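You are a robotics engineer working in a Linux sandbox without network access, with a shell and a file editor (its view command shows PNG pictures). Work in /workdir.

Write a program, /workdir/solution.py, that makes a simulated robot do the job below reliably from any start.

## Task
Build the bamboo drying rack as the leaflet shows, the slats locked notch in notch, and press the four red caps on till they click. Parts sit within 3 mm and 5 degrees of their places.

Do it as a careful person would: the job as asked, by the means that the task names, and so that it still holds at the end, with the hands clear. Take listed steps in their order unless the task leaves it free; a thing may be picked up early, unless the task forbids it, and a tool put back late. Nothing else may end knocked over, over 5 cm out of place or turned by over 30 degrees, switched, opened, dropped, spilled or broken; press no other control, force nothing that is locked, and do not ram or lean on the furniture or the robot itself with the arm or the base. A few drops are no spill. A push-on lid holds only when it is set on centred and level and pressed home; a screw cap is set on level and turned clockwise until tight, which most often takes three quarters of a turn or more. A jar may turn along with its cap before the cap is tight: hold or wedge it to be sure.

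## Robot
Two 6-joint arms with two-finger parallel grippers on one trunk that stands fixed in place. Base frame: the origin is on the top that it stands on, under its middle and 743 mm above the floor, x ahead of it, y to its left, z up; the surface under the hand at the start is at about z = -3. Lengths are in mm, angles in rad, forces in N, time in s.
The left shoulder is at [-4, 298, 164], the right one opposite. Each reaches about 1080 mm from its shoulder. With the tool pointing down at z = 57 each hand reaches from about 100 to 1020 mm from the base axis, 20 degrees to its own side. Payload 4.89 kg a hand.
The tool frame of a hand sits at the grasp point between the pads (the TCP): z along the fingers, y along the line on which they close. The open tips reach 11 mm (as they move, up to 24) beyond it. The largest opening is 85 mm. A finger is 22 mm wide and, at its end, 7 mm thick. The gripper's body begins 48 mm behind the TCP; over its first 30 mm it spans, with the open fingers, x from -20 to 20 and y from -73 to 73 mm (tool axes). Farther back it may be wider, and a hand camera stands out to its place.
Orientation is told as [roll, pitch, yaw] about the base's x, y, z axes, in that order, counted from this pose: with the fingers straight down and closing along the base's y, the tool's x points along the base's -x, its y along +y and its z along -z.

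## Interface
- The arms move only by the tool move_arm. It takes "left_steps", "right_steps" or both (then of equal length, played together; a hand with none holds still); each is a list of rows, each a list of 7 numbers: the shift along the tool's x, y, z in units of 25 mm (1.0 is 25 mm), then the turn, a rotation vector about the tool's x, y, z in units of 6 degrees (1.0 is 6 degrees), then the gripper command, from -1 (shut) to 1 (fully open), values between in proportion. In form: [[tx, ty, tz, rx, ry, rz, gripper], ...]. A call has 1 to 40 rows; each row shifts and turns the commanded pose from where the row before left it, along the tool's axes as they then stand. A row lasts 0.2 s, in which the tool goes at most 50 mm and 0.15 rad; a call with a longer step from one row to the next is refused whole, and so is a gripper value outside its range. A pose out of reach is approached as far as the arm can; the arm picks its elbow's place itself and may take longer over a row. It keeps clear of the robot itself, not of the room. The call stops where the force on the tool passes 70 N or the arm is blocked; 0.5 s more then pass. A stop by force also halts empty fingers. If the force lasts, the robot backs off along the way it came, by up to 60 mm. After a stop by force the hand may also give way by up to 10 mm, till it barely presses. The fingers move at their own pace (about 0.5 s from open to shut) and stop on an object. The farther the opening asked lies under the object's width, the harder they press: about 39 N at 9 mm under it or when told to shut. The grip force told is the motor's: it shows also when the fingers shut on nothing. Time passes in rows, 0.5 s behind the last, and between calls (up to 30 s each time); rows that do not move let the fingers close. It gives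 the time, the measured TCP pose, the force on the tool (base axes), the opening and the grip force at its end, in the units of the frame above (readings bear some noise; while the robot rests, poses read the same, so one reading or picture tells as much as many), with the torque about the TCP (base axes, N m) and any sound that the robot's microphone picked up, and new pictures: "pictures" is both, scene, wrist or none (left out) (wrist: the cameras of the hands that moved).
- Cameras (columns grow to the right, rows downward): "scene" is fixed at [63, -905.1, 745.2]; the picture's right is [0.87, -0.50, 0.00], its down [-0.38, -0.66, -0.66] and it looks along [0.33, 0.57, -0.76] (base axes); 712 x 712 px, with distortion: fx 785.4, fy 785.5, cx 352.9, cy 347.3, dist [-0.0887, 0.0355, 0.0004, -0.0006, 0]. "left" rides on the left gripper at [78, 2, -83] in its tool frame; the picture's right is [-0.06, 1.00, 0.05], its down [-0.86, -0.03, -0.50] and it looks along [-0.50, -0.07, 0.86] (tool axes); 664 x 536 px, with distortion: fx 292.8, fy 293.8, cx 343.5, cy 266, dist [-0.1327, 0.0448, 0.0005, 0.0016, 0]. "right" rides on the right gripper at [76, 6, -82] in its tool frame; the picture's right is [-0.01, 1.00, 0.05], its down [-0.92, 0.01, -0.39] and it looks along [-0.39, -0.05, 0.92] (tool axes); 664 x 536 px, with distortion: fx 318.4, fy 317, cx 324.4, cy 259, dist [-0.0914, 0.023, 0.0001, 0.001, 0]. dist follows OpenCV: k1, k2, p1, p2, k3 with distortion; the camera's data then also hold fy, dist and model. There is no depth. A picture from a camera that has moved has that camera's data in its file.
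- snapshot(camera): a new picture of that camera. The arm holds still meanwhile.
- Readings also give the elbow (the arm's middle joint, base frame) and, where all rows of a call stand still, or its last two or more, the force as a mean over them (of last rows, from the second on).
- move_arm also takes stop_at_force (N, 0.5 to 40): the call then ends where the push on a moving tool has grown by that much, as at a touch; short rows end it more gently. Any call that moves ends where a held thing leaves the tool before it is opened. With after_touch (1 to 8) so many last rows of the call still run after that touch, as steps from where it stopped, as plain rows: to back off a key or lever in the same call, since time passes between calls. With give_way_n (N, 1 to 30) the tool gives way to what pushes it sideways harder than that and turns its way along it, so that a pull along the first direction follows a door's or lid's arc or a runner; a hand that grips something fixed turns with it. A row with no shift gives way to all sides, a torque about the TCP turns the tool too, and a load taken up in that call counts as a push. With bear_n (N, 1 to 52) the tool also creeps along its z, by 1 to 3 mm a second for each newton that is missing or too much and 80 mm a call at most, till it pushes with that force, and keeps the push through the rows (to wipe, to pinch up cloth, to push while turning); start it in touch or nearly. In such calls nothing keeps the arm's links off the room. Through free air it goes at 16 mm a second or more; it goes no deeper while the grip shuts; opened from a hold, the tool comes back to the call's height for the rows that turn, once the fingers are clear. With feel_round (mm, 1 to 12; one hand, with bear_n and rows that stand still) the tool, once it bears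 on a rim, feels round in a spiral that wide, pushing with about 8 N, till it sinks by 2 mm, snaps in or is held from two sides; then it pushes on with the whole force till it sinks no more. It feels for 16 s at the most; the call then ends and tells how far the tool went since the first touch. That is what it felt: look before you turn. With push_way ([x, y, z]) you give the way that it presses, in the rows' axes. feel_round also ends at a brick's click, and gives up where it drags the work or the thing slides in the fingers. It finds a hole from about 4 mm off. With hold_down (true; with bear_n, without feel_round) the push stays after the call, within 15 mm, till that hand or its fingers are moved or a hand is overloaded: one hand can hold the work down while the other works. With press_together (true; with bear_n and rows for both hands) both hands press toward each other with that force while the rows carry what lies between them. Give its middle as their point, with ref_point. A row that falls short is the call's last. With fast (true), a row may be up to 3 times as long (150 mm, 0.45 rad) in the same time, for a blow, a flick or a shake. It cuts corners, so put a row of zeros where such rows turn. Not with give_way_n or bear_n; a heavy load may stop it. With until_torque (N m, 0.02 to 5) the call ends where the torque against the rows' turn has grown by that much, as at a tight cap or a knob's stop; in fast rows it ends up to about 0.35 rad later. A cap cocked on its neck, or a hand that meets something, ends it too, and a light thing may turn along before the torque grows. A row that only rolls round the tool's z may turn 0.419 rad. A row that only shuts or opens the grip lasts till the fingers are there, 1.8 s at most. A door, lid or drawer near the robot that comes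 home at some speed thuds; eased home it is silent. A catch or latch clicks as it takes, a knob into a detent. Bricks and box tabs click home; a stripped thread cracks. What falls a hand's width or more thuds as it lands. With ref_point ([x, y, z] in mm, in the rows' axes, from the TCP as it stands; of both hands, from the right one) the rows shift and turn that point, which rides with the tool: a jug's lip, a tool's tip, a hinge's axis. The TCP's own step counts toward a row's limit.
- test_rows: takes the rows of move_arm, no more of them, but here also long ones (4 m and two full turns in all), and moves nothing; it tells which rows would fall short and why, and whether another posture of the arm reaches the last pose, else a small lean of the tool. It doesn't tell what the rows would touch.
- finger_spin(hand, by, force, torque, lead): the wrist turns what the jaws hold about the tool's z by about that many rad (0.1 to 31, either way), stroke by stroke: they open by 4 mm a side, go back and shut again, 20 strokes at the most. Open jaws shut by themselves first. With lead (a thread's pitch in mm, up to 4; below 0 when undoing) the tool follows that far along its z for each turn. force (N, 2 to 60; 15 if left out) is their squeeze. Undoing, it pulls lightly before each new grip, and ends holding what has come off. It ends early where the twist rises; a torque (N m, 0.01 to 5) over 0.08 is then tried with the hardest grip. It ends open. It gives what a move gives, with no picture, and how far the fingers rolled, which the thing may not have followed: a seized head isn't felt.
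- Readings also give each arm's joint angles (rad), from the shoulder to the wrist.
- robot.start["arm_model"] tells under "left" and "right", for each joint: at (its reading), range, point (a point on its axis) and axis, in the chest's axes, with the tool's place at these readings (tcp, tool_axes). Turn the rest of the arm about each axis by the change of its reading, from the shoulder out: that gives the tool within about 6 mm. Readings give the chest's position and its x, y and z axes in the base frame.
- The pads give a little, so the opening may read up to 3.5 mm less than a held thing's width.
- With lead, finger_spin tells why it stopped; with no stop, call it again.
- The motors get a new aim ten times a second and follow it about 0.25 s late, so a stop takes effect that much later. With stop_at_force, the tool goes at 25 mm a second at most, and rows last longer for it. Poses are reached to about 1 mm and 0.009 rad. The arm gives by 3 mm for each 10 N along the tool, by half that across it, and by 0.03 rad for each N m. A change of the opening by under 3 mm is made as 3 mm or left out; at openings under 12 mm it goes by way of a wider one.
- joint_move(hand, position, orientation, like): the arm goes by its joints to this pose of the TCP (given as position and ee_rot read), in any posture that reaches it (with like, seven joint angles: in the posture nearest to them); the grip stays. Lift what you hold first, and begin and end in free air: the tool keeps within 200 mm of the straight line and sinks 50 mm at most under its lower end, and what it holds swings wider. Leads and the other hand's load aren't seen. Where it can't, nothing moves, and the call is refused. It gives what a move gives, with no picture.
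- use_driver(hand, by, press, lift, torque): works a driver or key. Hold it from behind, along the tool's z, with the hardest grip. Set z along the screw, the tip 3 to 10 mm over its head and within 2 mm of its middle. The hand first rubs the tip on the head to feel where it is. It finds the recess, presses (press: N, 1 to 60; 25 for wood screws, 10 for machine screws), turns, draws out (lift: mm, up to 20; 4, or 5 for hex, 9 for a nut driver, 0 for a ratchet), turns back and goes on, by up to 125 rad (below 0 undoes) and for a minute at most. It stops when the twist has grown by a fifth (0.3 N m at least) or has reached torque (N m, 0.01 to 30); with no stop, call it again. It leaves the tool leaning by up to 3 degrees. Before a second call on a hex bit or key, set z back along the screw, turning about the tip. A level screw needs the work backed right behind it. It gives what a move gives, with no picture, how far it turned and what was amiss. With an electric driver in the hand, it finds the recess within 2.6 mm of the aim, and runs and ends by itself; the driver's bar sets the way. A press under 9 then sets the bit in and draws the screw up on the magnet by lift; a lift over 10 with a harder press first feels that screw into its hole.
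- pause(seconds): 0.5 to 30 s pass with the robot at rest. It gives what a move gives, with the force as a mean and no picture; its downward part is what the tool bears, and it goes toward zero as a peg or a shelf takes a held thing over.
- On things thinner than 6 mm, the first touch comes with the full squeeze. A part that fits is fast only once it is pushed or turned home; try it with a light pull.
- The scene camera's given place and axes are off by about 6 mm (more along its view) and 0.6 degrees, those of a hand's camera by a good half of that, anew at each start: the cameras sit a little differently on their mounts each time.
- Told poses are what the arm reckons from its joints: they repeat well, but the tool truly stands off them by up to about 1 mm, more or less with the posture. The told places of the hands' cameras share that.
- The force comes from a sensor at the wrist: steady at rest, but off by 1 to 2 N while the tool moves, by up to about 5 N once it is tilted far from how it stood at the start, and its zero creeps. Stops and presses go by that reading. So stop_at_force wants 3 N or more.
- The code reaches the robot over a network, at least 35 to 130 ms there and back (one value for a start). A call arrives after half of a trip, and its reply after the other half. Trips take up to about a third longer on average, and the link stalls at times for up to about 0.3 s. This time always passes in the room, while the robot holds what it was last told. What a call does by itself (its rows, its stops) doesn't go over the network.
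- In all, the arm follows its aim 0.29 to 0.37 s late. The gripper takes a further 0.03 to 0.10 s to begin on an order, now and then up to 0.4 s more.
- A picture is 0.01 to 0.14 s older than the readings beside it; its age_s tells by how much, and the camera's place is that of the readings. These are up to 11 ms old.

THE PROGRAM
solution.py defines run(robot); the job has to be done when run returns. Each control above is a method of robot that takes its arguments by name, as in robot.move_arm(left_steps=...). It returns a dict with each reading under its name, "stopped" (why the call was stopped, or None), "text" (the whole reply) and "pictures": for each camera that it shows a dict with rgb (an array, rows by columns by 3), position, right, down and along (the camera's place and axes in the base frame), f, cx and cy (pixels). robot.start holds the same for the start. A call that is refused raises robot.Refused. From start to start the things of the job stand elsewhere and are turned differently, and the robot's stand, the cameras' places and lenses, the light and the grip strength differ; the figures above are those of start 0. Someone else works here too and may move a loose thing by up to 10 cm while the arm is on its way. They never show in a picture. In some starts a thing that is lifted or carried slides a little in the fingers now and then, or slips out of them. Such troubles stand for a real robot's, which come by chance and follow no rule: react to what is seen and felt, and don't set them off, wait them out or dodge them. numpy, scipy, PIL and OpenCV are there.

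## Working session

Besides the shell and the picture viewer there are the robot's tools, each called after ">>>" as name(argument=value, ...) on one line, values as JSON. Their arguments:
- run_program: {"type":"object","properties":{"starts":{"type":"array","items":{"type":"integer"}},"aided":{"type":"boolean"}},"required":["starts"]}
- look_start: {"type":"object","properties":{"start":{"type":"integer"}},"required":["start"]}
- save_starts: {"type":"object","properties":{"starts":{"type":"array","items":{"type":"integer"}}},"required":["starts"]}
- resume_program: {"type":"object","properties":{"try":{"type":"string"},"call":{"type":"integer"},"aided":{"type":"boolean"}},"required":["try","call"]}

Start 0 reads:
t: 0.0
left_position: [561.1, 5.6, 302.4]
left_ee_rot: [0.0, 0.0, 0.0]
left_force: [0.0, 0.0, 0.0]
left_ft_torque: [0.0, 0.0, 0.0]
left_gripper_width: 85.1
left_grasp_force: 0.0
left_joint angles: [0.483, 0.347, 0.0, 1.272, 1.62, 1.571, 0.483]
left_elbow: [184.9, 346.1, 564.1]
right_position: [400.0, -393.5, 334.3]
right_ee_rot: [-0.002, 0.004, 0.002]
right_force: [0.0, 0.0, 0.0]
right_ft_torque: [0.0, 0.0, 0.0]
right_gripper_width: 85.1
right_grasp_force: 0.1
right_joint angles: [-0.325, -0.429, 0.0, 1.934, 1.503, 1.573, -0.326]
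right_elbow: [-105.0, -357.0, 551.0]
chest position: [-0.0, 0.1, 163.9]
chest axes: [[1.0, 0.0001, 0.0], [-0.0001, 1.0, 0.0], [0.0, 0.0, 1.0]]
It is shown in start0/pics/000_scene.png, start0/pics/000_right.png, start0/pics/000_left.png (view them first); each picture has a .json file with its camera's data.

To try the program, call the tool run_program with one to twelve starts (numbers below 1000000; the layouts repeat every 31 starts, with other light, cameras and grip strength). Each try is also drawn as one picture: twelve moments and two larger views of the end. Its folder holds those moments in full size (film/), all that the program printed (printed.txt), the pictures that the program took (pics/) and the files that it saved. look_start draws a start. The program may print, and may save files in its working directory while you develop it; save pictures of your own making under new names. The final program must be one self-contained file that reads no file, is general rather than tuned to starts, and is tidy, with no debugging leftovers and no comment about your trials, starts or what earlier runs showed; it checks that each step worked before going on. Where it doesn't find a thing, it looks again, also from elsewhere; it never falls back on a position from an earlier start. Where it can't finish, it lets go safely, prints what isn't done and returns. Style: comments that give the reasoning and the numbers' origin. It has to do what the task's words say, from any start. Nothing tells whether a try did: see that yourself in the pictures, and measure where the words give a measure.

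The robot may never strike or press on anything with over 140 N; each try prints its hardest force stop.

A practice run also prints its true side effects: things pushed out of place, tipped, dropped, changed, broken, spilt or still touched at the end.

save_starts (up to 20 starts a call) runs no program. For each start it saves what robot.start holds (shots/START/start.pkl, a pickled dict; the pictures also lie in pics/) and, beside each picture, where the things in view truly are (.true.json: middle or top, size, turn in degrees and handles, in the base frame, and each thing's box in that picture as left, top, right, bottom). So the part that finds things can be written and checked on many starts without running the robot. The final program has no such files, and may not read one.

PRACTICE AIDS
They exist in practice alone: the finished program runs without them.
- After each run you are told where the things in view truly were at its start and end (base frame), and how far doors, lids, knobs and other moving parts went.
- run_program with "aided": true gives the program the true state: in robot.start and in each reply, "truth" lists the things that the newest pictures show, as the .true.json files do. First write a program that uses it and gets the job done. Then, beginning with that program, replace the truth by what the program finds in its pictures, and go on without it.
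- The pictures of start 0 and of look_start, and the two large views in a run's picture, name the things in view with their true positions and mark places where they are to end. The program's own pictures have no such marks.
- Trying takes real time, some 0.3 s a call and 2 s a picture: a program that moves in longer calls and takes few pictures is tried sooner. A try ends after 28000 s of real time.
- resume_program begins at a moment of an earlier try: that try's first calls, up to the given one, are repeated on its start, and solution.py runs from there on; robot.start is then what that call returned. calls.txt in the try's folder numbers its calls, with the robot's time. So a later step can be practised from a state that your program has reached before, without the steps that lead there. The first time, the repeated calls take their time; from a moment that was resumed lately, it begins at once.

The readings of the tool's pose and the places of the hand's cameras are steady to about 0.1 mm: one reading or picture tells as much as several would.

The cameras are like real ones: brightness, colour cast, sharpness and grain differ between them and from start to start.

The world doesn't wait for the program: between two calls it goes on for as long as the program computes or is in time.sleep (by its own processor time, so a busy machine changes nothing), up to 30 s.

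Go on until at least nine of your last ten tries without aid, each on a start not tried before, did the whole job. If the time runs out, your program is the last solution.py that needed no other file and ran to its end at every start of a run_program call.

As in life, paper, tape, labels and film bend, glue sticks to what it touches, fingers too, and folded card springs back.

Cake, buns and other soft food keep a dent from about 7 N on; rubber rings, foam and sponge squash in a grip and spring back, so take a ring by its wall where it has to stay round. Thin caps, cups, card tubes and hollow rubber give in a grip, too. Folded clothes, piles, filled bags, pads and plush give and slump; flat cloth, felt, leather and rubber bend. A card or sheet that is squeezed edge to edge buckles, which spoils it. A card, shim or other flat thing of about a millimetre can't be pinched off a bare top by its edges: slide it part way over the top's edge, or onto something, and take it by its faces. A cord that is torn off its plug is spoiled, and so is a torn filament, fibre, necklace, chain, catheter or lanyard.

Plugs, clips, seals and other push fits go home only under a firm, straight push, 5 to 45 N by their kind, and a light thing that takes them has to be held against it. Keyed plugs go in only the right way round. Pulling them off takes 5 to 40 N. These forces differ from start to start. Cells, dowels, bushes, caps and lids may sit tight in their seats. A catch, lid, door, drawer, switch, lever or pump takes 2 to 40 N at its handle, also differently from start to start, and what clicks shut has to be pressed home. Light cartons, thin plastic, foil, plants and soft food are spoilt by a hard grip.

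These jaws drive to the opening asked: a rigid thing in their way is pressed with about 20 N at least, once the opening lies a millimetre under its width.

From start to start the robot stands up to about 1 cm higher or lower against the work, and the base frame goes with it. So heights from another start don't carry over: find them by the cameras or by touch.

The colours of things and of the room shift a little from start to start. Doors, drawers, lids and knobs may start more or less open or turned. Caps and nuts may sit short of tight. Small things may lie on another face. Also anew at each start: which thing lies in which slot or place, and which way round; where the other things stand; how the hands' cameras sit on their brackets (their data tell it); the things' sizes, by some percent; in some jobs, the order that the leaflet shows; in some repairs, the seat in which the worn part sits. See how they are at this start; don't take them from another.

```bash
cd /workdir; ls -laR . | head -50; cat start0/pics/*.json; nproc; free -g; python3 -c "import cv2, scipy, numpy; print(cv2.__version__, scipy.__version__, numpy.__version__)"
```

```text
.:
total 16
drwxr-xr-x  4 agent agent 4096 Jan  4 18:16 .
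drwxr-xr-x 22 root  root  4096 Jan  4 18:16 ..
drwxr-xr-x  2 agent agent 4096 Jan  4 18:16 pics
drwxr-xr-x  3 agent agent 4096 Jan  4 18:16 start0

./pics:
total 8
drwxr-xr-x 2 agent agent 4096 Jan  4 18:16 .
drwxr-xr-x 4 agent agent 4096 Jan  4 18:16 ..

./start0:
total 12
drwxr-xr-x 3 agent agent 4096 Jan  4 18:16 .
drwxr-xr-x 4 agent agent 4096 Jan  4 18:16 ..
drwxr-xr-x 2 agent agent 4096 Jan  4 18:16 pics

./start0/pics:
total 1888
drwxr-xr-x 2 agent agent   4096 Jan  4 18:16 .
drwxr-xr-x 3 agent agent   4096 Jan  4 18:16 ..
-rw-r--r-- 1 agent agent    272 Jan  1  1970 000_left.json
-rw-r--r-- 1 agent agent 551609 Jan  1  1970 000_left.png
-rw-r--r-- 1 agent agent    270 Jan  1  1970 000_right.json
-rw-r--r-- 1 agent agent 554386 Jan  1  1970 000_right.png
-rw-r--r-- 1 agent agent    273 Jan  1  1970 000_scene.json
-rw-r--r-- 1 agent agent 799650 Jan  1  1970 000_scene.png
{"position": [482.8, 8.1, 385.1], "right": [0.0619, 0.997, -0.0468], "down": [0.8635, -0.0299, 0.5034], "along": [0.5005, -0.0715, -0.8628], "f": 292.8, "cx": 343.5, "cy": 266.0, "fy": 293.8, "dist": [-0.1327, 0.0448, 0.0005, 0.0016, 0], "model": "radial", "age_s": 0.051}{"position": [324.5, -387.2, 415.3], "right": [0.0072, 0.9986, -0.0535], "down": [0.9199, 0.0144, 0.392], "along": [0.3921, -0.052, -0.9185], "f": 318.4, "cx": 324.4, "cy": 259.0, "fy": 317.0, "dist": [-0.0914, 0.023, 0.0001, 0.001, 0], "model": "radial", "age_s": 0.04}{"position": [63.0, -905.1, 745.2], "right": [0.8678, -0.4968, 0.0], "down": [-0.3754, -0.6558, -0.655], "along": [0.3254, 0.5684, -0.7556], "f": 785.4, "cx": 352.9, "cy": 347.3, "fy": 785.5, "dist": [-0.0887, 0.0355, 0.0004, -0.0006, 0], "model": "radial", "age_s": 0.073}2
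               total        used        free      shared  buff/cache   available
Mem:               3           0           3           0           0           3
Swap:              0           0           0
4.12.0 1.16.1 2.3.5
```

View /workdir/start0/pics/000_scene.png

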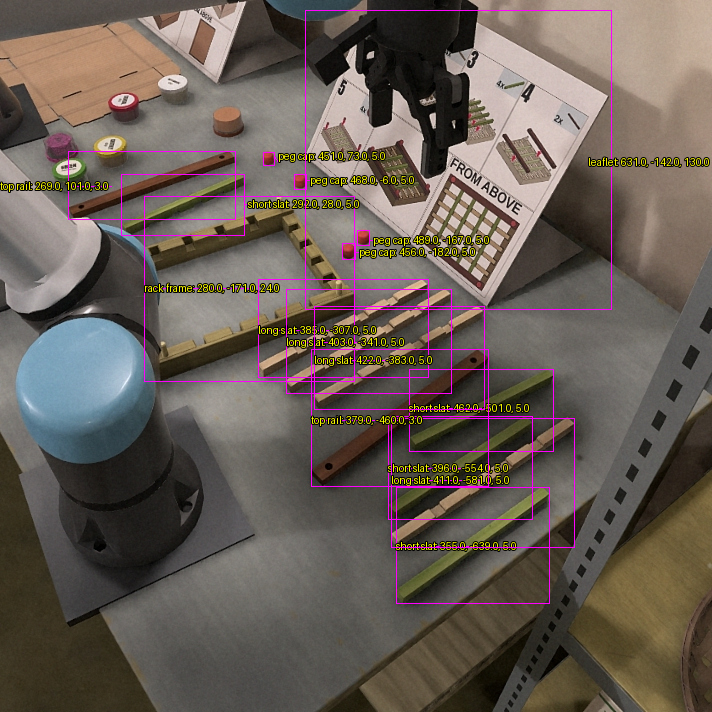

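View /workdir/start0/pics/000_right.png

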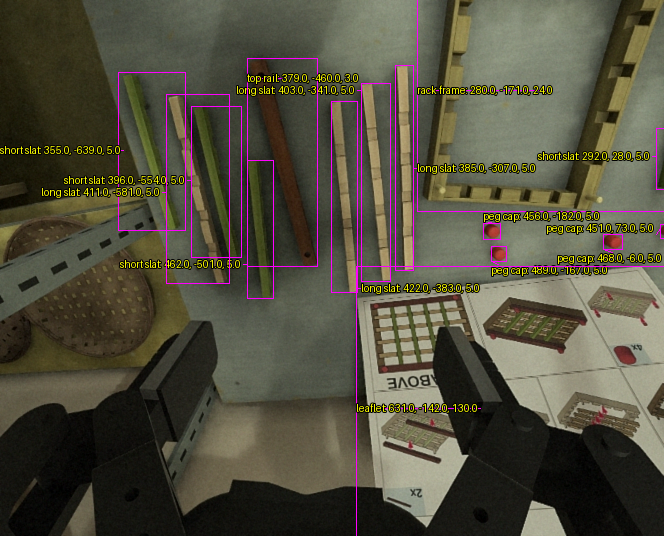

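View /workdir/start0/pics/000_left.png

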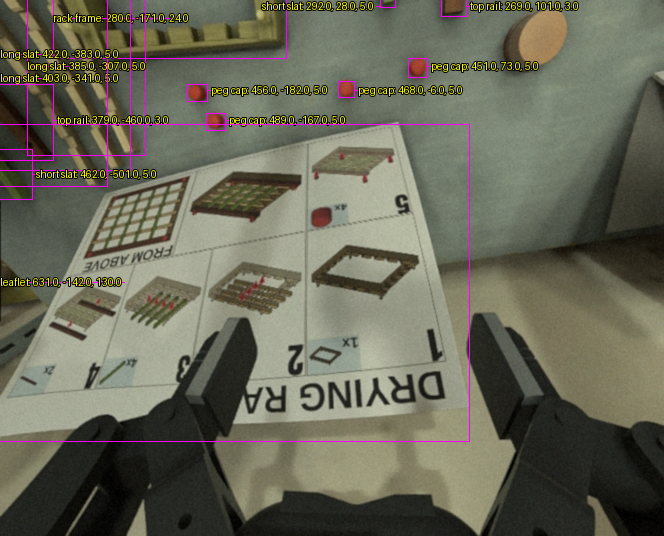

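>>> save_starts(starts=[0,1,2,3,4,5,6,7,8,9,10,11,12,13,14,15])

```text
shots/0: start.pkl, pics/000_scene.true.json, pics/000_right.true.json, pics/000_left.true.json
shots/1: start.pkl, pics/000_scene.true.json, pics/000_right.true.json, pics/000_left.true.json
shots/2: start.pkl, pics/000_scene.true.json, pics/000_right.true.json, pics/000_left.true.json
shots/3: start.pkl, pics/000_scene.true.json, pics/000_right.true.json, pics/000_left.true.json
shots/4: start.pkl, pics/000_scene.true.json, pics/000_right.true.json, pics/000_left.true.json
shots/5: start.pkl, pics/000_scene.true.json, pics/000_right.true.json, pics/000_left.true.json
shots/6: start.pkl, pics/000_scene.true.json, pics/000_right.true.json, pics/000_left.true.json
shots/7: start.pkl, pics/000_scene.true.json, pics/000_right.true.json, pics/000_left.true.json
shots/8: start.pkl, pics/000_scene.true.json, pics/000_right.true.json, pics/000_left.true.json
shots/9: start.pkl, pics/000_scene.true.json, pics/000_right.true.json, pics/000_left.true.json
shots/10: start.pkl, pics/000_scene.true.json, pics/000_right.true.json, pics/000_left.true.json
shots/11: start.pkl, pics/000_scene.true.json, pics/000_right.true.json, pics/000_left.true.json
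shots/12: start.pkl, pics/000_scene.true.json, pics/000_right.true.json, pics/000_left.true.json
shots/13: start.pkl, pics/000_scene.true.json, pics/000_right.true.json, pics/000_left.true.json
shots/14: start.pkl, pics/000_scene.true.json, pics/000_right.true.json, pics/000_left.true.json
shots/15: start.pkl, pics/000_scene.true.json, pics/000_right.true.json, pics/000_left.true.json
```

>>> save_starts(starts=[16,17,18,19,20,21,22,23,24,25,26,27,28,29,30,31])

```text
shots/16: start.pkl, pics/000_scene.true.json, pics/000_right.true.json, pics/000_left.true.json
shots/17: start.pkl, pics/000_scene.true.json, pics/000_right.true.json, pics/000_left.true.json
shots/18: start.pkl, pics/000_scene.true.json, pics/000_right.true.json, pics/000_left.true.json
shots/19: start.pkl, pics/000_scene.true.json, pics/000_right.true.json, pics/000_left.true.json
shots/20: start.pkl, pics/000_scene.true.json, pics/000_right.true.json, pics/000_left.true.json
shots/21: start.pkl, pics/000_scene.true.json, pics/000_right.true.json, pics/000_left.true.json
shots/22: start.pkl, pics/000_scene.true.json, pics/000_right.true.json, pics/000_left.true.json
shots/23: start.pkl, pics/000_scene.true.json, pics/000_right.true.json, pics/000_left.true.json
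shots/24: start.pkl, pics/000_scene.true.json, pics/000_right.true.json, pics/000_left.true.json
shots/25: start.pkl, pics/000_scene.true.json, pics/000_right.true.json, pics/000_left.true.json
shots/26: start.pkl, pics/000_scene.true.json, pics/000_right.true.json, pics/000_left.true.json
shots/27: start.pkl, pics/000_scene.true.json, pics/000_right.true.json, pics/000_left.true.json
shots/28: start.pkl, pics/000_scene.true.json, pics/000_right.true.json, pics/000_left.true.json
shots/29: start.pkl, pics/000_scene.true.json, pics/000_right.true.json, pics/000_left.true.json
shots/30: start.pkl, pics/000_scene.true.json, pics/000_right.true.json, pics/000_left.true.json
shots/31: start.pkl, pics/000_scene.true.json, pics/000_right.true.json, pics/000_left.true.json
```

```bash
cd /workdir; ls shots/0 shots/0/pics; cat shots/0/pics/000_scene.true.json; python3 -c "
import pickle
d=pickle.load(open('shots/0/start.pkl','rb'))
for k,v in d.items():
    if k=='pictures':
        for c,p in v.items(): print(c,{a:(b if a!='rgb' else b.shape) for a,b in p.items()})
    else: print(k,repr(v))
"
```

```text
shots/0:
pics
start.pkl

shots/0/pics:
000_left.json
000_left.png
000_left.true.json
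000_right.json
000_right.png
000_right.true.json
000_scene.json
000_scene.png
000_scene.true.json
{"time_s": 0.0, "things": [{"name": "rack frame", "centre": [280.0, -171.0, 24.0], "size": [268.0, 210.0, 54.0], "yaw": -2.0, "tilt": 0, "foot_top_z": [-3.0, 51.0], "box": [144, 196, 354, 381]}, {"name": "long slat", "centre": [385.0, -307.0, 5.0], "size": [257.0, 11.0, 15.0], "yaw": 6.0, "tilt": 0, "foot_top_z": [-3.0, 12.0], "box": [258, 279, 428, 377]}, {"name": "short slat", "centre": [355.0, -639.0, 5.0], "size": [200.0, 11.0, 15.0], "yaw": 7.0, "tilt": 0, "foot_top_z": [-3.0, 12.0], "box": [396, 487, 549, 603]}, {"name": "long slat", "centre": [403.0, -341.0, 5.0], "size": [257.0, 11.0, 15.0], "yaw": 9.0, "tilt": 0, "foot_top_z": [-3.0, 12.0], "box": [286, 289, 451, 393]}, {"name": "short slat", "centre": [462.0, -501.0, 5.0], "size": [200.0, 11.0, 15.0], "yaw": 1.0, "tilt": 0, "foot_top_z": [-3.0, 12.0], "box": [409, 369, 553, 451]}, {"name": "long slat", "centre": [422.0, -383.0, 5.0], "size": [257.0, 11.0, 15.0], "yaw": -174.0, "tilt": 0, "foot_top_z": [-3.0, 12.0], "box": [314, 306, 484, 409]}, {"name": "short slat", "centre": [396.0, -554.0, 5.0], "size": [200.0, 11.0, 15.0], "yaw": 6.0, "tilt": 0, "foot_top_z": [-3.0, 12.0], "box": [388, 416, 532, 519]}, {"name": "long slat", "centre": [411.0, -581.0, 5.0], "size": [257.0, 11.0, 15.0], "yaw": -174.0, "tilt": 0, "foot_top_z": [-3.0, 12.0], "box": [391, 418, 574, 547]}, {"name": "short slat", "centre": [292.0, 28.0, 5.0], "size": [200.0, 11.0, 15.0], "yaw": 8.0, "tilt": 0, "foot_top_z": [-3.0, 12.0], "box": [121, 174, 244, 235]}, {"name": "top rail", "centre": [269.0, 101.0, 3.0], "size": [268.0, 19.0, 11.0], "yaw": 3.0, "tilt": 0, "foot_top_z": [-3.0, 9.0], "box": [68, 151, 235, 219]}, {"name": "top rail", "centre":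 [379.0, -460.0, 3.0], "size": [268.0, 19.0, 11.0], "yaw": 12.0, "tilt": 0, "foot_top_z": [-3.0, 9.0], "box": [311, 349, 488, 486]}, {"name": "peg cap", "centre": [468.0, -6.0, 5.0], "size": [17.0, 17.0, 15.0], "yaw": 154.0, "tilt": 0, "foot_top_z": [-3.0, 12.0], "box": [294, 174, 306, 189]}, {"name": "peg cap", "centre": [451.0, 73.0, 5.0], "size": [17.0, 17.0, 15.0], "yaw": -23.0, "tilt": 0, "foot_top_z": [-3.0, 12.0], "box": [263, 152, 274, 165]}, {"name": "peg cap", "centre": [489.0, -167.0, 5.0], "size": [17.0, 17.0, 15.0], "yaw": 97.0, "tilt": 0, "foot_top_z": [-3.0, 12.0], "box": [357, 230, 369, 245]}, {"name": "peg cap", "centre": [456.0, -182.0, 5.0], "size": [17.0, 17.0, 15.0], "yaw": -144.0, "tilt": 0, "foot_top_z": [-3.0, 12.0], "box": [342, 243, 355, 259]}, {"name": "leaflet", "centre": [631.0, -142.0, 130.0], "size": [420.0, 193.0, 265.0], "yaw": -82.0, "tilt": 0, "foot_top_z": [-3.0, 262.0], "box": [305, 10, 611, 309]}]}stopped None
text 't: 0.0\nleft_position: [561.1, 5.6, 302.4]\nleft_ee_rot: [0.0, 0.0, 0.0]\nleft_force: [0.0, 0.0, 0.0]\nleft_ft_torque: [0.0, 0.0, 0.0]\nleft_gripper_width: 85.1\nleft_grasp_force: 0.0\nleft_joint angles: [0.483, 0.347, 0.0, 1.272, 1.62, 1.571, 0.483]\nleft_elbow: [184.9, 346.1, 564.1]\nright_position: [400.0, -393.5, 334.3]\nright_ee_rot: [-0.002, 0.004, 0.002]\nright_force: [0.0, 0.0, 0.0]\nright_ft_torque: [0.0, 0.0, 0.0]\nright_gripper_width: 85.1\nright_grasp_force: 0.1\nright_joint angles: [-0.325, -0.429, 0.0, 1.934, 1.503, 1.573, -0.326]\nright_elbow: [-105.0, -357.0, 551.0]\nchest position: [-0.0, 0.1, 163.9]\nchest axes: [[1.0, 0.0001, 0.0], [-0.0001, 1.0, 0.0], [0.0, 0.0, 1.0]]'
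t 0.0
left_position [561.1, 5.6, 302.4]
left_ee_rot [0.0, 0.0, 0.0]
left_force [0.0, 0.0, 0.0]
left_ft_torque [0.0, 0.0, 0.0]
left_gripper_width 85.1
left_grasp_force 0.0
left_joint angles [0.483, 0.347, 0.0, 1.272, 1.62, 1.571, 0.483]
left_elbow [184.9, 346.1, 564.1]
right_position [400.0, -393.5, 334.3]
right_ee_rot [-0.002, 0.004, 0.002]
right_force [0.0, 0.0, 0.0]
right_ft_torque [0.0, 0.0, 0.0]
right_gripper_width 85.1
right_grasp_force 0.1
right_joint angles [-0.325, -0.429, 0.0, 1.934, 1.503, 1.573, -0.326]
right_elbow [-105.0, -357.0, 551.0]
chest position [-0.0, 0.1, 163.9]
chest axes [[1.0, 0.0001, 0.0], [-0.0001, 1.0, 0.0], [0.0, 0.0, 1.0]]
scene {'position': array([  63. , -905.1,  745.2]), 'right': array([ 0.8678, -0.4968,  0.    ]), 'down': array([-0.3754, -0.6558, -0.655 ]), 'along': array([ 0.3254,  0.5684, -0.7556]), 'f': 785.4, 'cx': 352.9, 'cy': 347.3, 'fy': 785.5, 'dist': array([-0.0887,  0.0355,  0.0004, -0.0006,  0.    ]), 'model': 'radial', 'age_s': 0.073, 'rgb': (712, 712, 3)}
right {'position': array([ 324.5, -387.2,  415.3]), 'right': array([ 0.0072,  0.9986, -0.0535]), 'down': array([0.9199, 0.0144, 0.392 ]), 'along': array([ 0.3921, -0.052 , -0.9185]), 'f': 318.4, 'cx': 324.4, 'cy': 259.0, 'fy': 317.0, 'dist': array([-0.0914,  0.023 ,  0.0001,  0.001 ,  0.    ]), 'model': 'radial', 'age_s': 0.04, 'rgb': (536, 664, 3)}
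left {'position': array([482.8,   8.1, 385.1]), 'right': array([ 0.0619,  0.997 , -0.0468]), 'down': array([ 0.8635, -0.0299,  0.5034]), 'along': array([ 0.5005, -0.0715, -0.8628]), 'f': 292.8, 'cx': 343.5, 'cy': 266.0, 'fy': 293.8, 'dist': array([-0.1327,  0.0448,  0.0005,  0.0016,  0.    ]), 'model': 'radial', 'age_s': 0.051, 'rgb': (536, 664, 3)}
arm_model {'left': {'at': [0.48363, 0.34767, 0.0, 1.27235, 1.62019, 1.57062, 0.48433], 'range': [[-2.96706, 2.96706], [-1.65806, 1.95477], [0.0, 0.0], [0.03491, 2.86234], [-1.15192, 4.76475], [-2.96706, 2.96706], [-3.05433, 3.05433]], 'point': [[60.0, 420.0, 0.0], [-4.2, 297.8, 0.0], [-4.2, 297.8, 0.0], [184.9, 346.5, 399.6], [531.5, 164.4, 380.3], [472.5, 52.0, 380.3], [561.0, 5.4, 280.3]], 'axis': [[0.0, 0.0, -1.0], [0.4651, 0.8853, 0.0], [0.0, 0.0, 0.0], [0.4651, 0.8853, 0.0], [-0.4651, -0.8853, 0.0], [0.8853, -0.4651, 0.0001], [0.0, 0.0002, 1.0]], 'slides': [False, False, False, False, False, False, False], 'tcp': [561.0, 5.4, 138.3], 'tool_axes': [[-1.0, -0.0006, 0.0], [-0.0006, 1.0, -0.0002], [0.0, -0.0002, -1.0]]}, 'right': {'at': [-0.32481, -0.429, 0.0, 1.93348, 1.5022, 1.57289, -0.3262], 'range': [[-2.96706, 2.96706], [-1.65806, 1.95477], [0.0, 0.0], [0.03491, 2.86234], [-1.15192, 4.76475], [-2.96706, 2.96706], [-3.05433, 3.05433]], 'point': [[60.0, -420.0, 0.0], [104.0, -289.2, 0.0], [104.0, -289.2, 0.0], [-105.3, -356.9, 386.5], [265.4, -481.8, 412.5], [305.9, -361.4, 412.5], [400.4, -393.5, 312.3]], 'axis': [[0.0, 0.0, 1.0], [0.3192, 0.9477, 0.0], [0.0, 0.0, 0.0], [0.3192, 0.9477, 0.0], [-0.3192, -0.9477, 0.0], [-0.9477, 0.3192, 0.0023], [-0.0028, -0.0012, -1.0]], 'slides': [False, False, False, False, False, False, False], 'tcp': [400.0, -393.6, 170.3], 'tool_axes': [[-1.0, -0.0014, 0.0028], [-0.0014, 1.0, -0.0012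], [-0.0028, -0.0012, -1.0]]}}
```

```bash
cd /workdir; cat > /tmp/summ.py <<'E'
import json,pickle,numpy as np
for s in range(32):
    d=pickle.load(open(f'shots/{s}/start.pkl','rb'))
    T={}
    for c in('scene','left','right'):
        for t in json.load(open(f'shots/{s}/pics/000_{c}.true.json'))['things']:
            T[(t['name'],tuple(t.get('centre',t.get('top'))))]=t
    print('==',s,d['left_position'],d['right_position'],d['left_ee_rot'],d['right_ee_rot'],'cam',d['pictures']['scene']['position'],d['chest position'])
    by={}
    for (n,c),t in T.items(): by.setdefault(n,[]).append(t)
    for n,l in by.items():
        print('  ',n,l[0]['size'],l[0]['foot_top_z'],' '.join('(%d,%d,%d y%d t%d)'%(*t['centre'],t['yaw'],t['tilt']) for t in l))
E
python3 /tmp/summ.py | head -120
```

```text
== 0 [561.1, 5.6, 302.4] [400.0, -393.5, 334.3] [0.0, 0.0, 0.0] [-0.002, 0.004, 0.002] cam [  63.  -905.1  745.2] [-0.0, 0.1, 163.9]
   rack frame [268.0, 210.0, 54.0] [-3.0, 51.0] (280,-171,24 y-2 t0)
   long slat [257.0, 11.0, 15.0] [-3.0, 12.0] (385,-307,5 y6 t0) (403,-341,5 y9 t0) (422,-383,5 y-174 t0) (411,-581,5 y-174 t0)
   short slat [200.0, 11.0, 15.0] [-3.0, 12.0] (355,-639,5 y7 t0) (462,-501,5 y1 t0) (396,-554,5 y6 t0) (292,28,5 y8 t0)
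   top rail [268.0, 19.0, 11.0] [-3.0, 9.0] (269,101,3 y3 t0) (379,-460,3 y12 t0)
   peg cap [17.0, 17.0, 15.0] [-3.0, 12.0] (468,-6,5 y154 t0) (451,73,5 y-23 t0) (489,-167,5 y97 t0) (456,-182,5 y-144 t0)
   leaflet [420.0, 193.0, 265.0] [-3.0, 262.0] (631,-142,130 y-82 t0)
== 1 [533.8, 169.9, 282.6] [569.4, -365.6, 339.2] [0.0, 0.002, -0.002] [0.0, 0.002, 0.0] cam [-89.3 730.6 456.4] [0.0, -0.0, 163.9]
   rack frame [263.0, 207.0, 53.0] [-7.0, 45.0] (242,23,19 y-97 t0)
   long slat [253.0, 11.0, 15.0] [-7.0, 8.0] (275,-159,0 y-5 t0) (292,-192,0 y-7 t0) (264,-236,0 y-7 t0) (205,-275,0 y-7 t0)
   short slat [196.0, 11.0, 15.0] [-7.0, 8.0] (359,-349,0 y-21 t0) (240,-411,0 y-6 t0) (391,-452,0 y0 t0)
   top rail [263.0, 19.0, 11.0] [-7.0, 4.0] (418,289,-2 y171 t0) (234,261,-2 y-5 t0)
   peg cap [17.0, 17.0, 15.0] [-7.0, 8.0] (420,189,0 y52 t0) (422,120,0 y-126 t0) (386,44,0 y95 t0) (397,-89,0 y145 t0)
   leaflet [420.0, 193.0, 265.0] [-7.0, 258.0] (565,-59,125 y-97 t0)
   satay [49.0, 49.0, 32.0] [-7.0, 25.0] (430,345,9 y-87 t0)
== 2 [641.7, 209.9, 278.8] [620.0, -397.1, 335.7] [0.001, 0.0, 0.0] [0.0, 0.0, 0.0] cam [ -180.9 -1011.1   860.5] [-0.1, 0.1, 164.1]
   rack frame [297.0, 233.0, 59.0] [-7.0, 52.0] (282,53,23 y-2 t0)
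   long slat [285.0, 13.0, 17.0] [-7.0, 10.0] (323,-153,2 y-3 t0) (321,-190,2 y0 t0) (308,-225,2 y2 t0) (488,-301,2 y-11 t0)
   short slat [222.0, 13.0, 17.0] [-7.0, 10.0] (304,-326,2 y-2 t0) (343,-388,2 y178 t0) (355,-427,2 y-1 t0) (318,-481,2 y-176 t0)
   top rail [297.0, 21.0, 13.0] [-7.0, 6.0] (340,260,-1 y-4 t0) (279,216,-1 y0 t0)
   peg cap [19.0, 19.0, 17.0] [-7.0, 10.0] (463,306,2 y55 t0) (428,-112,2 y-86 t0) (469,101,2 y98 t0) (341,-97,2 y-6 t0)
   leaflet [420.0, 193.0, 265.0] [-7.0, 258.0] (594,10,126 y-93 t0)
== 3 [610.3, 219.4, 336.6] [569.6, -342.2, 330.2] [0.0, 0.0, 0.0] [0.002, -0.002, 0.0] cam [  22.7 -800.1  628.5] [0.1, 0.0, 164.1]
   rack frame [277.0, 218.0, 55.0] [-1.0, 55.0] (302,32,27 y-91 t0)
   long slat [266.0, 12.0, 16.0] [-1.0, 15.0] (318,-142,7 y-1 t0) (461,-327,7 y-2 t0) (314,-226,7 y-2 t0) (333,-282,7 y8 t0)
   short slat [207.0, 12.0, 16.0] [-1.0, 15.0] (348,-196,7 y180 t0) (316,-354,7 y-15 t0) (240,-398,7 y-9 t0) (283,-451,7 y-4 t0)
   top rail [277.0, 20.0, 12.0] [-1.0, 11.0] (338,295,5 y8 t0) (341,216,5 y-4 t0)
   peg cap [18.0, 18.0, 16.0] [-1.0, 15.0] (447,171,7 y102 t0) (446,67,7 y109 t0) (449,13,7 y-21 t0) (461,-67,7 y-152 t0)
   leaflet [420.0, 193.0, 265.0] [-1.0, 265.0] (588,-7,132 y-91 t0)
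== 4 [466.1, -90.0, 284.1] [453.5, -531.2, 341.3] [0.0, 0.0, 0.0] [0.0, 0.0, 0.0] cam [-40.5 581.3 395.1] [0.0, 0.0, 164.1]
   rack frame [267.0, 210.0, 53.0] [-8.0, 46.0] (327,-90,19 y-79 t0)
   long slat [256.0, 11.0, 15.0] [-8.0, 8.0] (339,-286,0 y-1 t0) (340,-337,0 y9 t0) (389,-368,0 y12 t0) (391,-508,0 y12 t0)
   short slat [199.0, 11.0, 15.0] [-8.0, 8.0] (420,-450,0 y1 t0) (435,-416,0 y3 t0) (369,-557,0 y16 t0) (540,-555,0 y9 t0)
   top rail [267.0, 19.0, 11.0] [-8.0, 4.0] (297,119,-2 y7 t0) (334,86,-2 y6 t0)
   peg cap [17.0, 17.0, 15.0] [-8.0, 8.0] (445,17,0 y92 t0) (408,-247,0 y15 t0) (470,-57,0 y99 t0) (493,-189,0 y94 t0)
   leaflet [420.0, 193.0, 265.0] [-8.0, 258.0] (620,-99,125 y-83 t0)
== 5 [554.4, 88.9, 344.4] [417.5, -375.1, 320.4] [0.0, 0.0, 0.002] [0.0, -0.001, 0.0] cam [-117.4 -765.1  641.8] [-0.2, -0.1, 164.0]
   rack frame [265.0, 208.0, 53.0] [-6.0, 47.0] (339,-15,20 y-83 t0)
   long slat [254.0, 11.0, 15.0] [-6.0, 9.0] (371,-201,1 y8 t0) (401,-230,1 y8 t0) (388,-308,1 y5 t0) (403,-340,1 y7 t0)
   short slat [198.0, 11.0, 15.0] [-6.0, 9.0] (440,-379,1 y7 t0) (387,-424,1 y-7 t0) (334,-475,1 y-177 t0) (379,-530,1 y15 t0)
   top rail [265.0, 19.0, 11.0] [-6.0, 5.0] (314,214,0 y3 t0) (468,165,0 y-3 t0)
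   peg cap [17.0, 17.0, 15.0] [-6.0, 9.0] (462,85,1 y134 t0) (510,-62,1 y28 t0) (489,-14,1 y115 t0) (500,-128,1 y11 t0)
   leaflet [420.0, 193.0, 265.0] [-6.0, 259.0] (636,-76,126 y-80 t0)
== 6 [559.6, 39.8, 351.1] [388.8, -404.2, 354.5] [0.0, 0.0, 0.0] [0.0, 0.0, 0.0] cam [  43.3 -803.   698.8] [0.0, -0.1, 164.0]
   rack frame [274.0, 215.0, 55.0] [0.0, 54.0] (197,49,27 y-89 t0)
   long slat [263.0, 12.0, 16.0] [0.0, 15.0] (231,-126,8 y-177 t0) (345,-445,8 y3 t0) (363,290,8 y-3 t0) (251,-253,8 y6 t0)
   short slat [204.0, 12.0, 16.0] [0.0, 15.0] (305,-299,8 y11 t0) (343,-356,8 y-2 t0) (342,-210,8 y0 t0) (365,-172,8 y-4 t0)
   top rail [274.0, 20.0, 12.0] [0.0, 11.0] (356,-397,6 y175 t0) (315,249,6 y-1 t0)
   peg cap [18.0, 18.0, 16.0] [0.0, 15.0] (412,189,8 y104 t0) (363,320,8 y-167 t0) (411,-15,8 y47 t0) (402,-65,8 y172 t0)
   leaflet [420.0, 193.0, 265.0] [0.0, 265.0] (592,-16,132 y-89 t0)
== 7 [386.7, -44.0, 335.2] [442.8, -479.4, 337.2] [-0.002, -0.002, 0.002] [0.0, 0.0, 0.0] cam [-158.   219.   812.7] [0.0, -0.0, 164.1]
   rack frame [279.0, 219.0, 56.0] [-2.0, 54.0] (345,-124,26 y-82 t0)
   long slat [268.0, 12.0, 16.0] [-2.0, 14.0] (385,-284,6 y10 t0) (316,-507,6 y174 t0) (434,-369,6 y9 t0) (432,-568,6 y14 t0)
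   short slat [208.0, 12.0, 16.0] [-2.0, 14.0] (373,-340,6 y-174 t0) (421,-455,6 y2 t0) (421,-402,6 y11 t0) (583,-484,6 y16 t0)
   top rail [279.0, 20.0, 12.0] [-2.0, 10.0] (395,144,4 y5 t0) (336,84,4 y-4 t0)
   peg cap [18.0, 18.0, 16.0] [-2.0, 14.0] (532,-90,6 y129 t0) (561,-267,6 y166 t0) (518,49,6 y-160 t0) (495,-152,6 y85 t0)
   pink food colour bottle [38.0, 38.0, 98.0] [355.0, 453.0] (583,-786,404 y-82 t0)
== 8 [549.6, 112.6, 270.0] [448.4, -337.7, 293.9] [0.0, 0.0, 0.0] [0.0, 0.0, 0.0] cam [ 48.9 347.3 930.4] [-0.0, -0.1, 164.2]
   rack frame [270.0, 212.0, 54.0] [-2.0, 52.0] (331,35,25 y-89 t0)
   long slat [260.0, 12.0, 15.0] [-2.0, 14.0] (314,-163,6 y-5 t0) (553,-337,6 y7 t0) (378,-244,6 y-1 t0) (358,-281,6 y1 t0)
   short slat [202.0, 12.0, 15.0] [-2.0, 14.0] (371,-437,6 y-2 t0) (408,-500,6 y7 t0) (284,-385,6 y-8 t0) (378,-205,6 y-3 t0)
   top rail [270.0, 19.0, 12.0] [-2.0, 10.0] (370,281,4 y14 t0) (454,217,4 y-2 t0)
   peg cap [17.0, 17.0, 15.0] [-2.0, 14.0] (509,121,6 y-52 t0) (462,-12,6 y71 t0) (498,157,6 y-79 t0) (505,-48,6 y82 t0)
   leaflet [420.0, 193.0, 265.0] [-2.0, 264.0] (638,-31,131 y-90 t0)
== 9 [504.4, 244.0, 260.3] [501.0, -252.1, 345.8] [0.0, -0.002, 0.0] [0.0, 0.0, 0.0] cam [ -9.1 357.8 903.3] [-0.1, -0.0, 163.9]
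   rack frame [298.0, 234.0, 60.0] [-7.0, 53.0] (319,64,23 y-84 t0)
   long slat [286.0, 13.0, 17.0] [-7.0, 10.0] (281,-126,2 y-175 t0) (312,-176,2 y0 t0) (326,-217,2 y3 t0) (404,-249,2 y8 t0)
   short slat [222.0, 13.0, 17.0] [-7.0, 10.0] (501,-292,2 y8 t0) (376,-341,2 y1 t0) (323,-393,2 y5 t0) (358,-439,2 y9 t0)
   top rail [298.0, 21.0, 13.0] [-7.0, 6.0] (369,334,0 y4 t0) (491,295,0 y-161 t0)
   peg cap [19.0, 19.0, 17.0] [-7.0, 10.0] (490,210,2 y103 t0) (456,130,2 y64 t0) (493,94,2 y142 t0) (485,-100,2 y55 t0)
   leaflet [420.0, 193.0, 265.0] [-7.0, 259.0] (626,36,126 y-85 t0)
== 10 [553.8, 90.7, 291.1] [433.7, -355.4, 248.5] [0.0, 0.0, 0.002] [0.0, -0.002, 0.0] cam [ 202.7 -979.6  498.1] [-0.0, -0.1, 163.8]
   rack frame [282.0, 221.0, 56.0] [-1.0, 56.0] (322,-3,28 y-82 t0)
   long slat [271.0, 12.0, 16.0] [-1.0, 15.0] (392,-178,7 y17 t0) (401,-241,7 y6 t0) (324,-380,7 y9 t0) (388,-326,7 y7 t0)
   short slat [210.0, 12.0, 16.0] [-1.0, 15.0] (391,-282,7 y-168 t0) (370,-426,7 y9 t0) (414,-462,7 y5 t0) (400,-507,7 y-2 t0)
   top rail [282.0, 20.0, 12.0] [-1.0, 11.0] (264,217,5 y15 t0) (312,172,5 y9 t0)
   peg cap [18.0, 18.0, 16.0] [-1.0, 15.0] (454,153,7 y110 t0) (452,57,7 y25 t0) (508,-87,7 y-141 t0) (482,-55,7 y-16 t0)
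   leaflet [420.0, 193.0, 265.0] [-1.0, 265.0] (623,-32,132 y-82 t0)
== 11 [542.6, 140.3, 334.4] [633.7, -439.6, 323.9] [0.0, 0.0, -0.003] [0.0, 0.0, 0.0] cam [ 86.  685.6 487.5] [-0.2, 0.1, 163.9]
   rack frame [276.0, 217.0, 55.0] [-2.0, 54.0] (247,-13,26 y-5 t0)
   long slat [265.0, 12.0, 16.0] [-2.0, 14.0] (341,-182,6 y-2 t0) (336,-229,6 y-1 t0) (299,-460,6 y175 t0) (349,-312,6 y-1 t0)
   short slat [206.0, 12.0, 16.0] [-2.0, 14.0] (363,-366,6 y-170 t0) (284,-424,6 y-3 t0) (326,-280,6 y179 t0) (338,-506,6 y-4 t0)
   top rail [276.0, 20.0, 12.0] [-2.0, 10.0] (344,232,4 y1 t0) (339,124,4 y-6 t0)
   peg cap [18.0, 18.0, 16.0] [-2.0, 14.0] (360,167,6 y-106 t0) (460,-68,6 y-14 t0) (463,-135,6 y-165 t0) (463,67,6 y122 t0)
   leaflet [420.0, 193.0, 265.0] [-2.0, 264.0] (602,-66,131 y-91 t0)
== 12 [628.6, 108.7, 250.6] [418.1, -374.8, 265.8] [0.0, 0.0, 0.0] [0.0, -0.002, -0.004] cam [  32.5  -61.8 1034.4] [0.1, 0.0, 164.1]
   rack frame [265.0, 208.0, 53.0] [-2.0, 51.0] (331,-35,24 y-80 t0)
   long slat [255.0, 11.0, 15.0] [-2.0, 13.0] (368,-209,5 y15 t0) (338,-282,5 y6 t0) (351,-320,5 y3 t0) (473,-355,5 y8 t0)
   short slat [198.0, 11.0, 15.0] [-2.0, 13.0] (566,-469,5 y21 t0) (376,-452,5 y-6 t0) (362,-512,5 y-23 t0) (358,-401,5 y-172 t0)
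   top rail [265.0, 19.0, 11.0] [-2.0, 9.0] (419,230,3 y0 t0) (340,151,3 y8 t0)
   peg cap [17.0, 17.0, 15.0] [-2.0, 13.0] (488,59,5 y-42 t0) (460,94,5 y2 t0) (480,-92,5 y-18 t0) (516,-117,5 y85 t0)
   leaflet [420.0, 193.0, 265.0] [-2.0, 263.0] (641,-53,130 y-82 t0)
== 13 [468.3, -77.5, 244.2] [210.0, -915.4, 276.5] [0.0, 0.0, 0.0] [0.002, 0.0, 0.004] cam [-122.6  232.3  912.2] [-0.1, -0.1, 164.1]
   rack frame [275.0, 216.0, 55.0] [-4.0, 51.0] (283,-109,23 y-91 t0)
   long slat [264.0, 12.0, 16.0] [-4.0, 11.0] (233,-293,3 y-4 t0) (291,-332,3 y-6 t0) (302,-465,3 y3 t0) (295,-414,3 y-2 t0)
   short slat [205.0, 12.0, 16.0] [-4.0, 11.0] (317,-372,3 y171 t0) (306,-519,3 y5 t0) (337,-546,3 y6 t0) (151,-612,3 y-9 t0)
   top rail [275.0, 20.0, 12.0] [-4.0, 7.0] (343,149,2 y5 t0) (288,80,2 y174 t0)
   peg cap [18.0, 18.0, 16.0] [-4.0, 11.0] (418,-14,3 y68 t0) (442,-123,3 y-172 t0) (407,-281,3 y-44 t0) (420,-186,3 y73 t0)
   leaflet [420.0, 193.0, 265.0] [-4.0, 261.0] (564,-173,128 y-91 t0)
== 14 [470.5, -62.6, 279.5] [310.8, -466.4, 283.5] [0.0, 0.0, -0.002] [0.0, 0.0, 0.003] cam [-229.5  333.8  675.6] [-0.1, 0.0, 164.1]
   rack frame [278.0, 218.0, 56.0] [-4.0, 51.0] (276,-103,23 y-90 t0)
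   long slat [267.0, 12.0, 16.0] [-4.0, 11.0] (294,-520,3 y-171 t0) (305,-348,3 y-1 t0) (346,-473,3 y-177 t0) (401,-417,3 y9 t0)
   short slat [207.0, 12.0, 16.0] [-4.0, 11.0] (244,-400,3 y-167 t0) (305,-288,3 y178 t0) (359,-560,3 y0 t0) (326,-627,3 y-3 t0)
   top rail [278.0, 20.0, 12.0] [-4.0, 7.0] (239,115,1 y0 t0) (309,71,1 y-1 t0)
   peg cap [18.0, 18.0, 16.0] [-4.0, 11.0] (423,-106,3 y6 t0) (422,-188,3 y11 t0) (423,-228,3 y-141 t0)
   leaflet [420.0, 193.0, 265.0] [-4.0, 261.0] (564,-157,128 y-88 t0)
   pink food colour bottle [38.0, 38.0, 98.0] [353.0, 451.0] (421,-803,402 y-88 t0)
== 15 [543.6, 141.8, 345.1] [495.9, -261.6, 258.6] [0.002, -0.004, 0.002] [0.0, 0.0, -0.002] cam [  8.2 793.7 345. ] [0.0, -0.1, 164.0]
   rack frame [279.0, 219.0, 56.0] [-9.0, 47.0] (273,20,19 y-102 t0)
   long slat [268.0, 12.0, 16.0] [-9.0, 7.0] (234,-154,-1 y166 t0) (256,-210,-1 y-8 t0) (294,-320,-1 y172 t0) (267,-283,-1 y-9 t0)
   short slat [208.0, 12.0, 16.0] [-9.0, 7.0] (280,-251,-1 y169 t0) (227,-365,-1 y-12 t0) (265,-432,-1 y-9 t0) (336,-495,-1 y-16 t0)
   top rail [279.0, 20.0, 12.0] [-9.0, 3.0] (449,259,-3 y-7 t0) (361,215,-3 y-15 t0)
   peg cap [18.0, 18.0, 16.0] [-9.0, 7.0] (416,48,-1 y71 t0) (470,109,-1 y-82 t0) (431,-147,-1 y137 t0) (380,-157,-1 y161 t0)
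   leaflet [420.0, 193.0, 265.0] [-9.0, 256.0] (570,-95,124 y-101 t0)
== 16 [560.9, 13.0, 316.4] [439.2, -349.3, 346.6] [0.0, 0.0, 0.0] [0.0, 0.0, 0.0] cam [  24.2 -775.2  757.2] [0.2, -0.0, 163.9]
   rack frame [302.0, 237.0, 60.0] [-4.0, 57.0] (355,-50,26 y-81 t0)
   long slat [290.0, 13.0, 17.0] [-4.0, 13.0] (386,-226,5 y7 t0) (369,-267,5 y8 t0) (398,-308,5 y5 t0) (416,-353,5 y6 t0)
   short slat [226.0, 13.0, 17.0] [-4.0, 13.0] (401,-392,5 y9 t0) (325,-442,5 y6 t0) (370,-496,5 y7 t0) (424,-526,5 y-177 t0)
   top rail [302.0, 22.0, 13.0] [-4.0, 9.0] (356,199,3 y3 t0) (343,142,3 y7 t0)
   peg cap [19.0, 19.0, 17.0] [-4.0, 13.0] (500,9,5 y91 t0) (520,-169,5 y-149 t0) (496,71,5 y-72 t0) (510,-111,5 y95 t0)
```

```bash
cd /workdir; mkdir -p v; python3 -c "
from PIL import Image
W=Image.new('RGB',(4*500,3*500))
for i in range(12):
    W.paste(Image.open(f'shots/{i}/pics/000_scene.png').resize((500,500)),(i%4*500,i//4*500))
W.save('v/m.png')"
```

```text
(no output)
```

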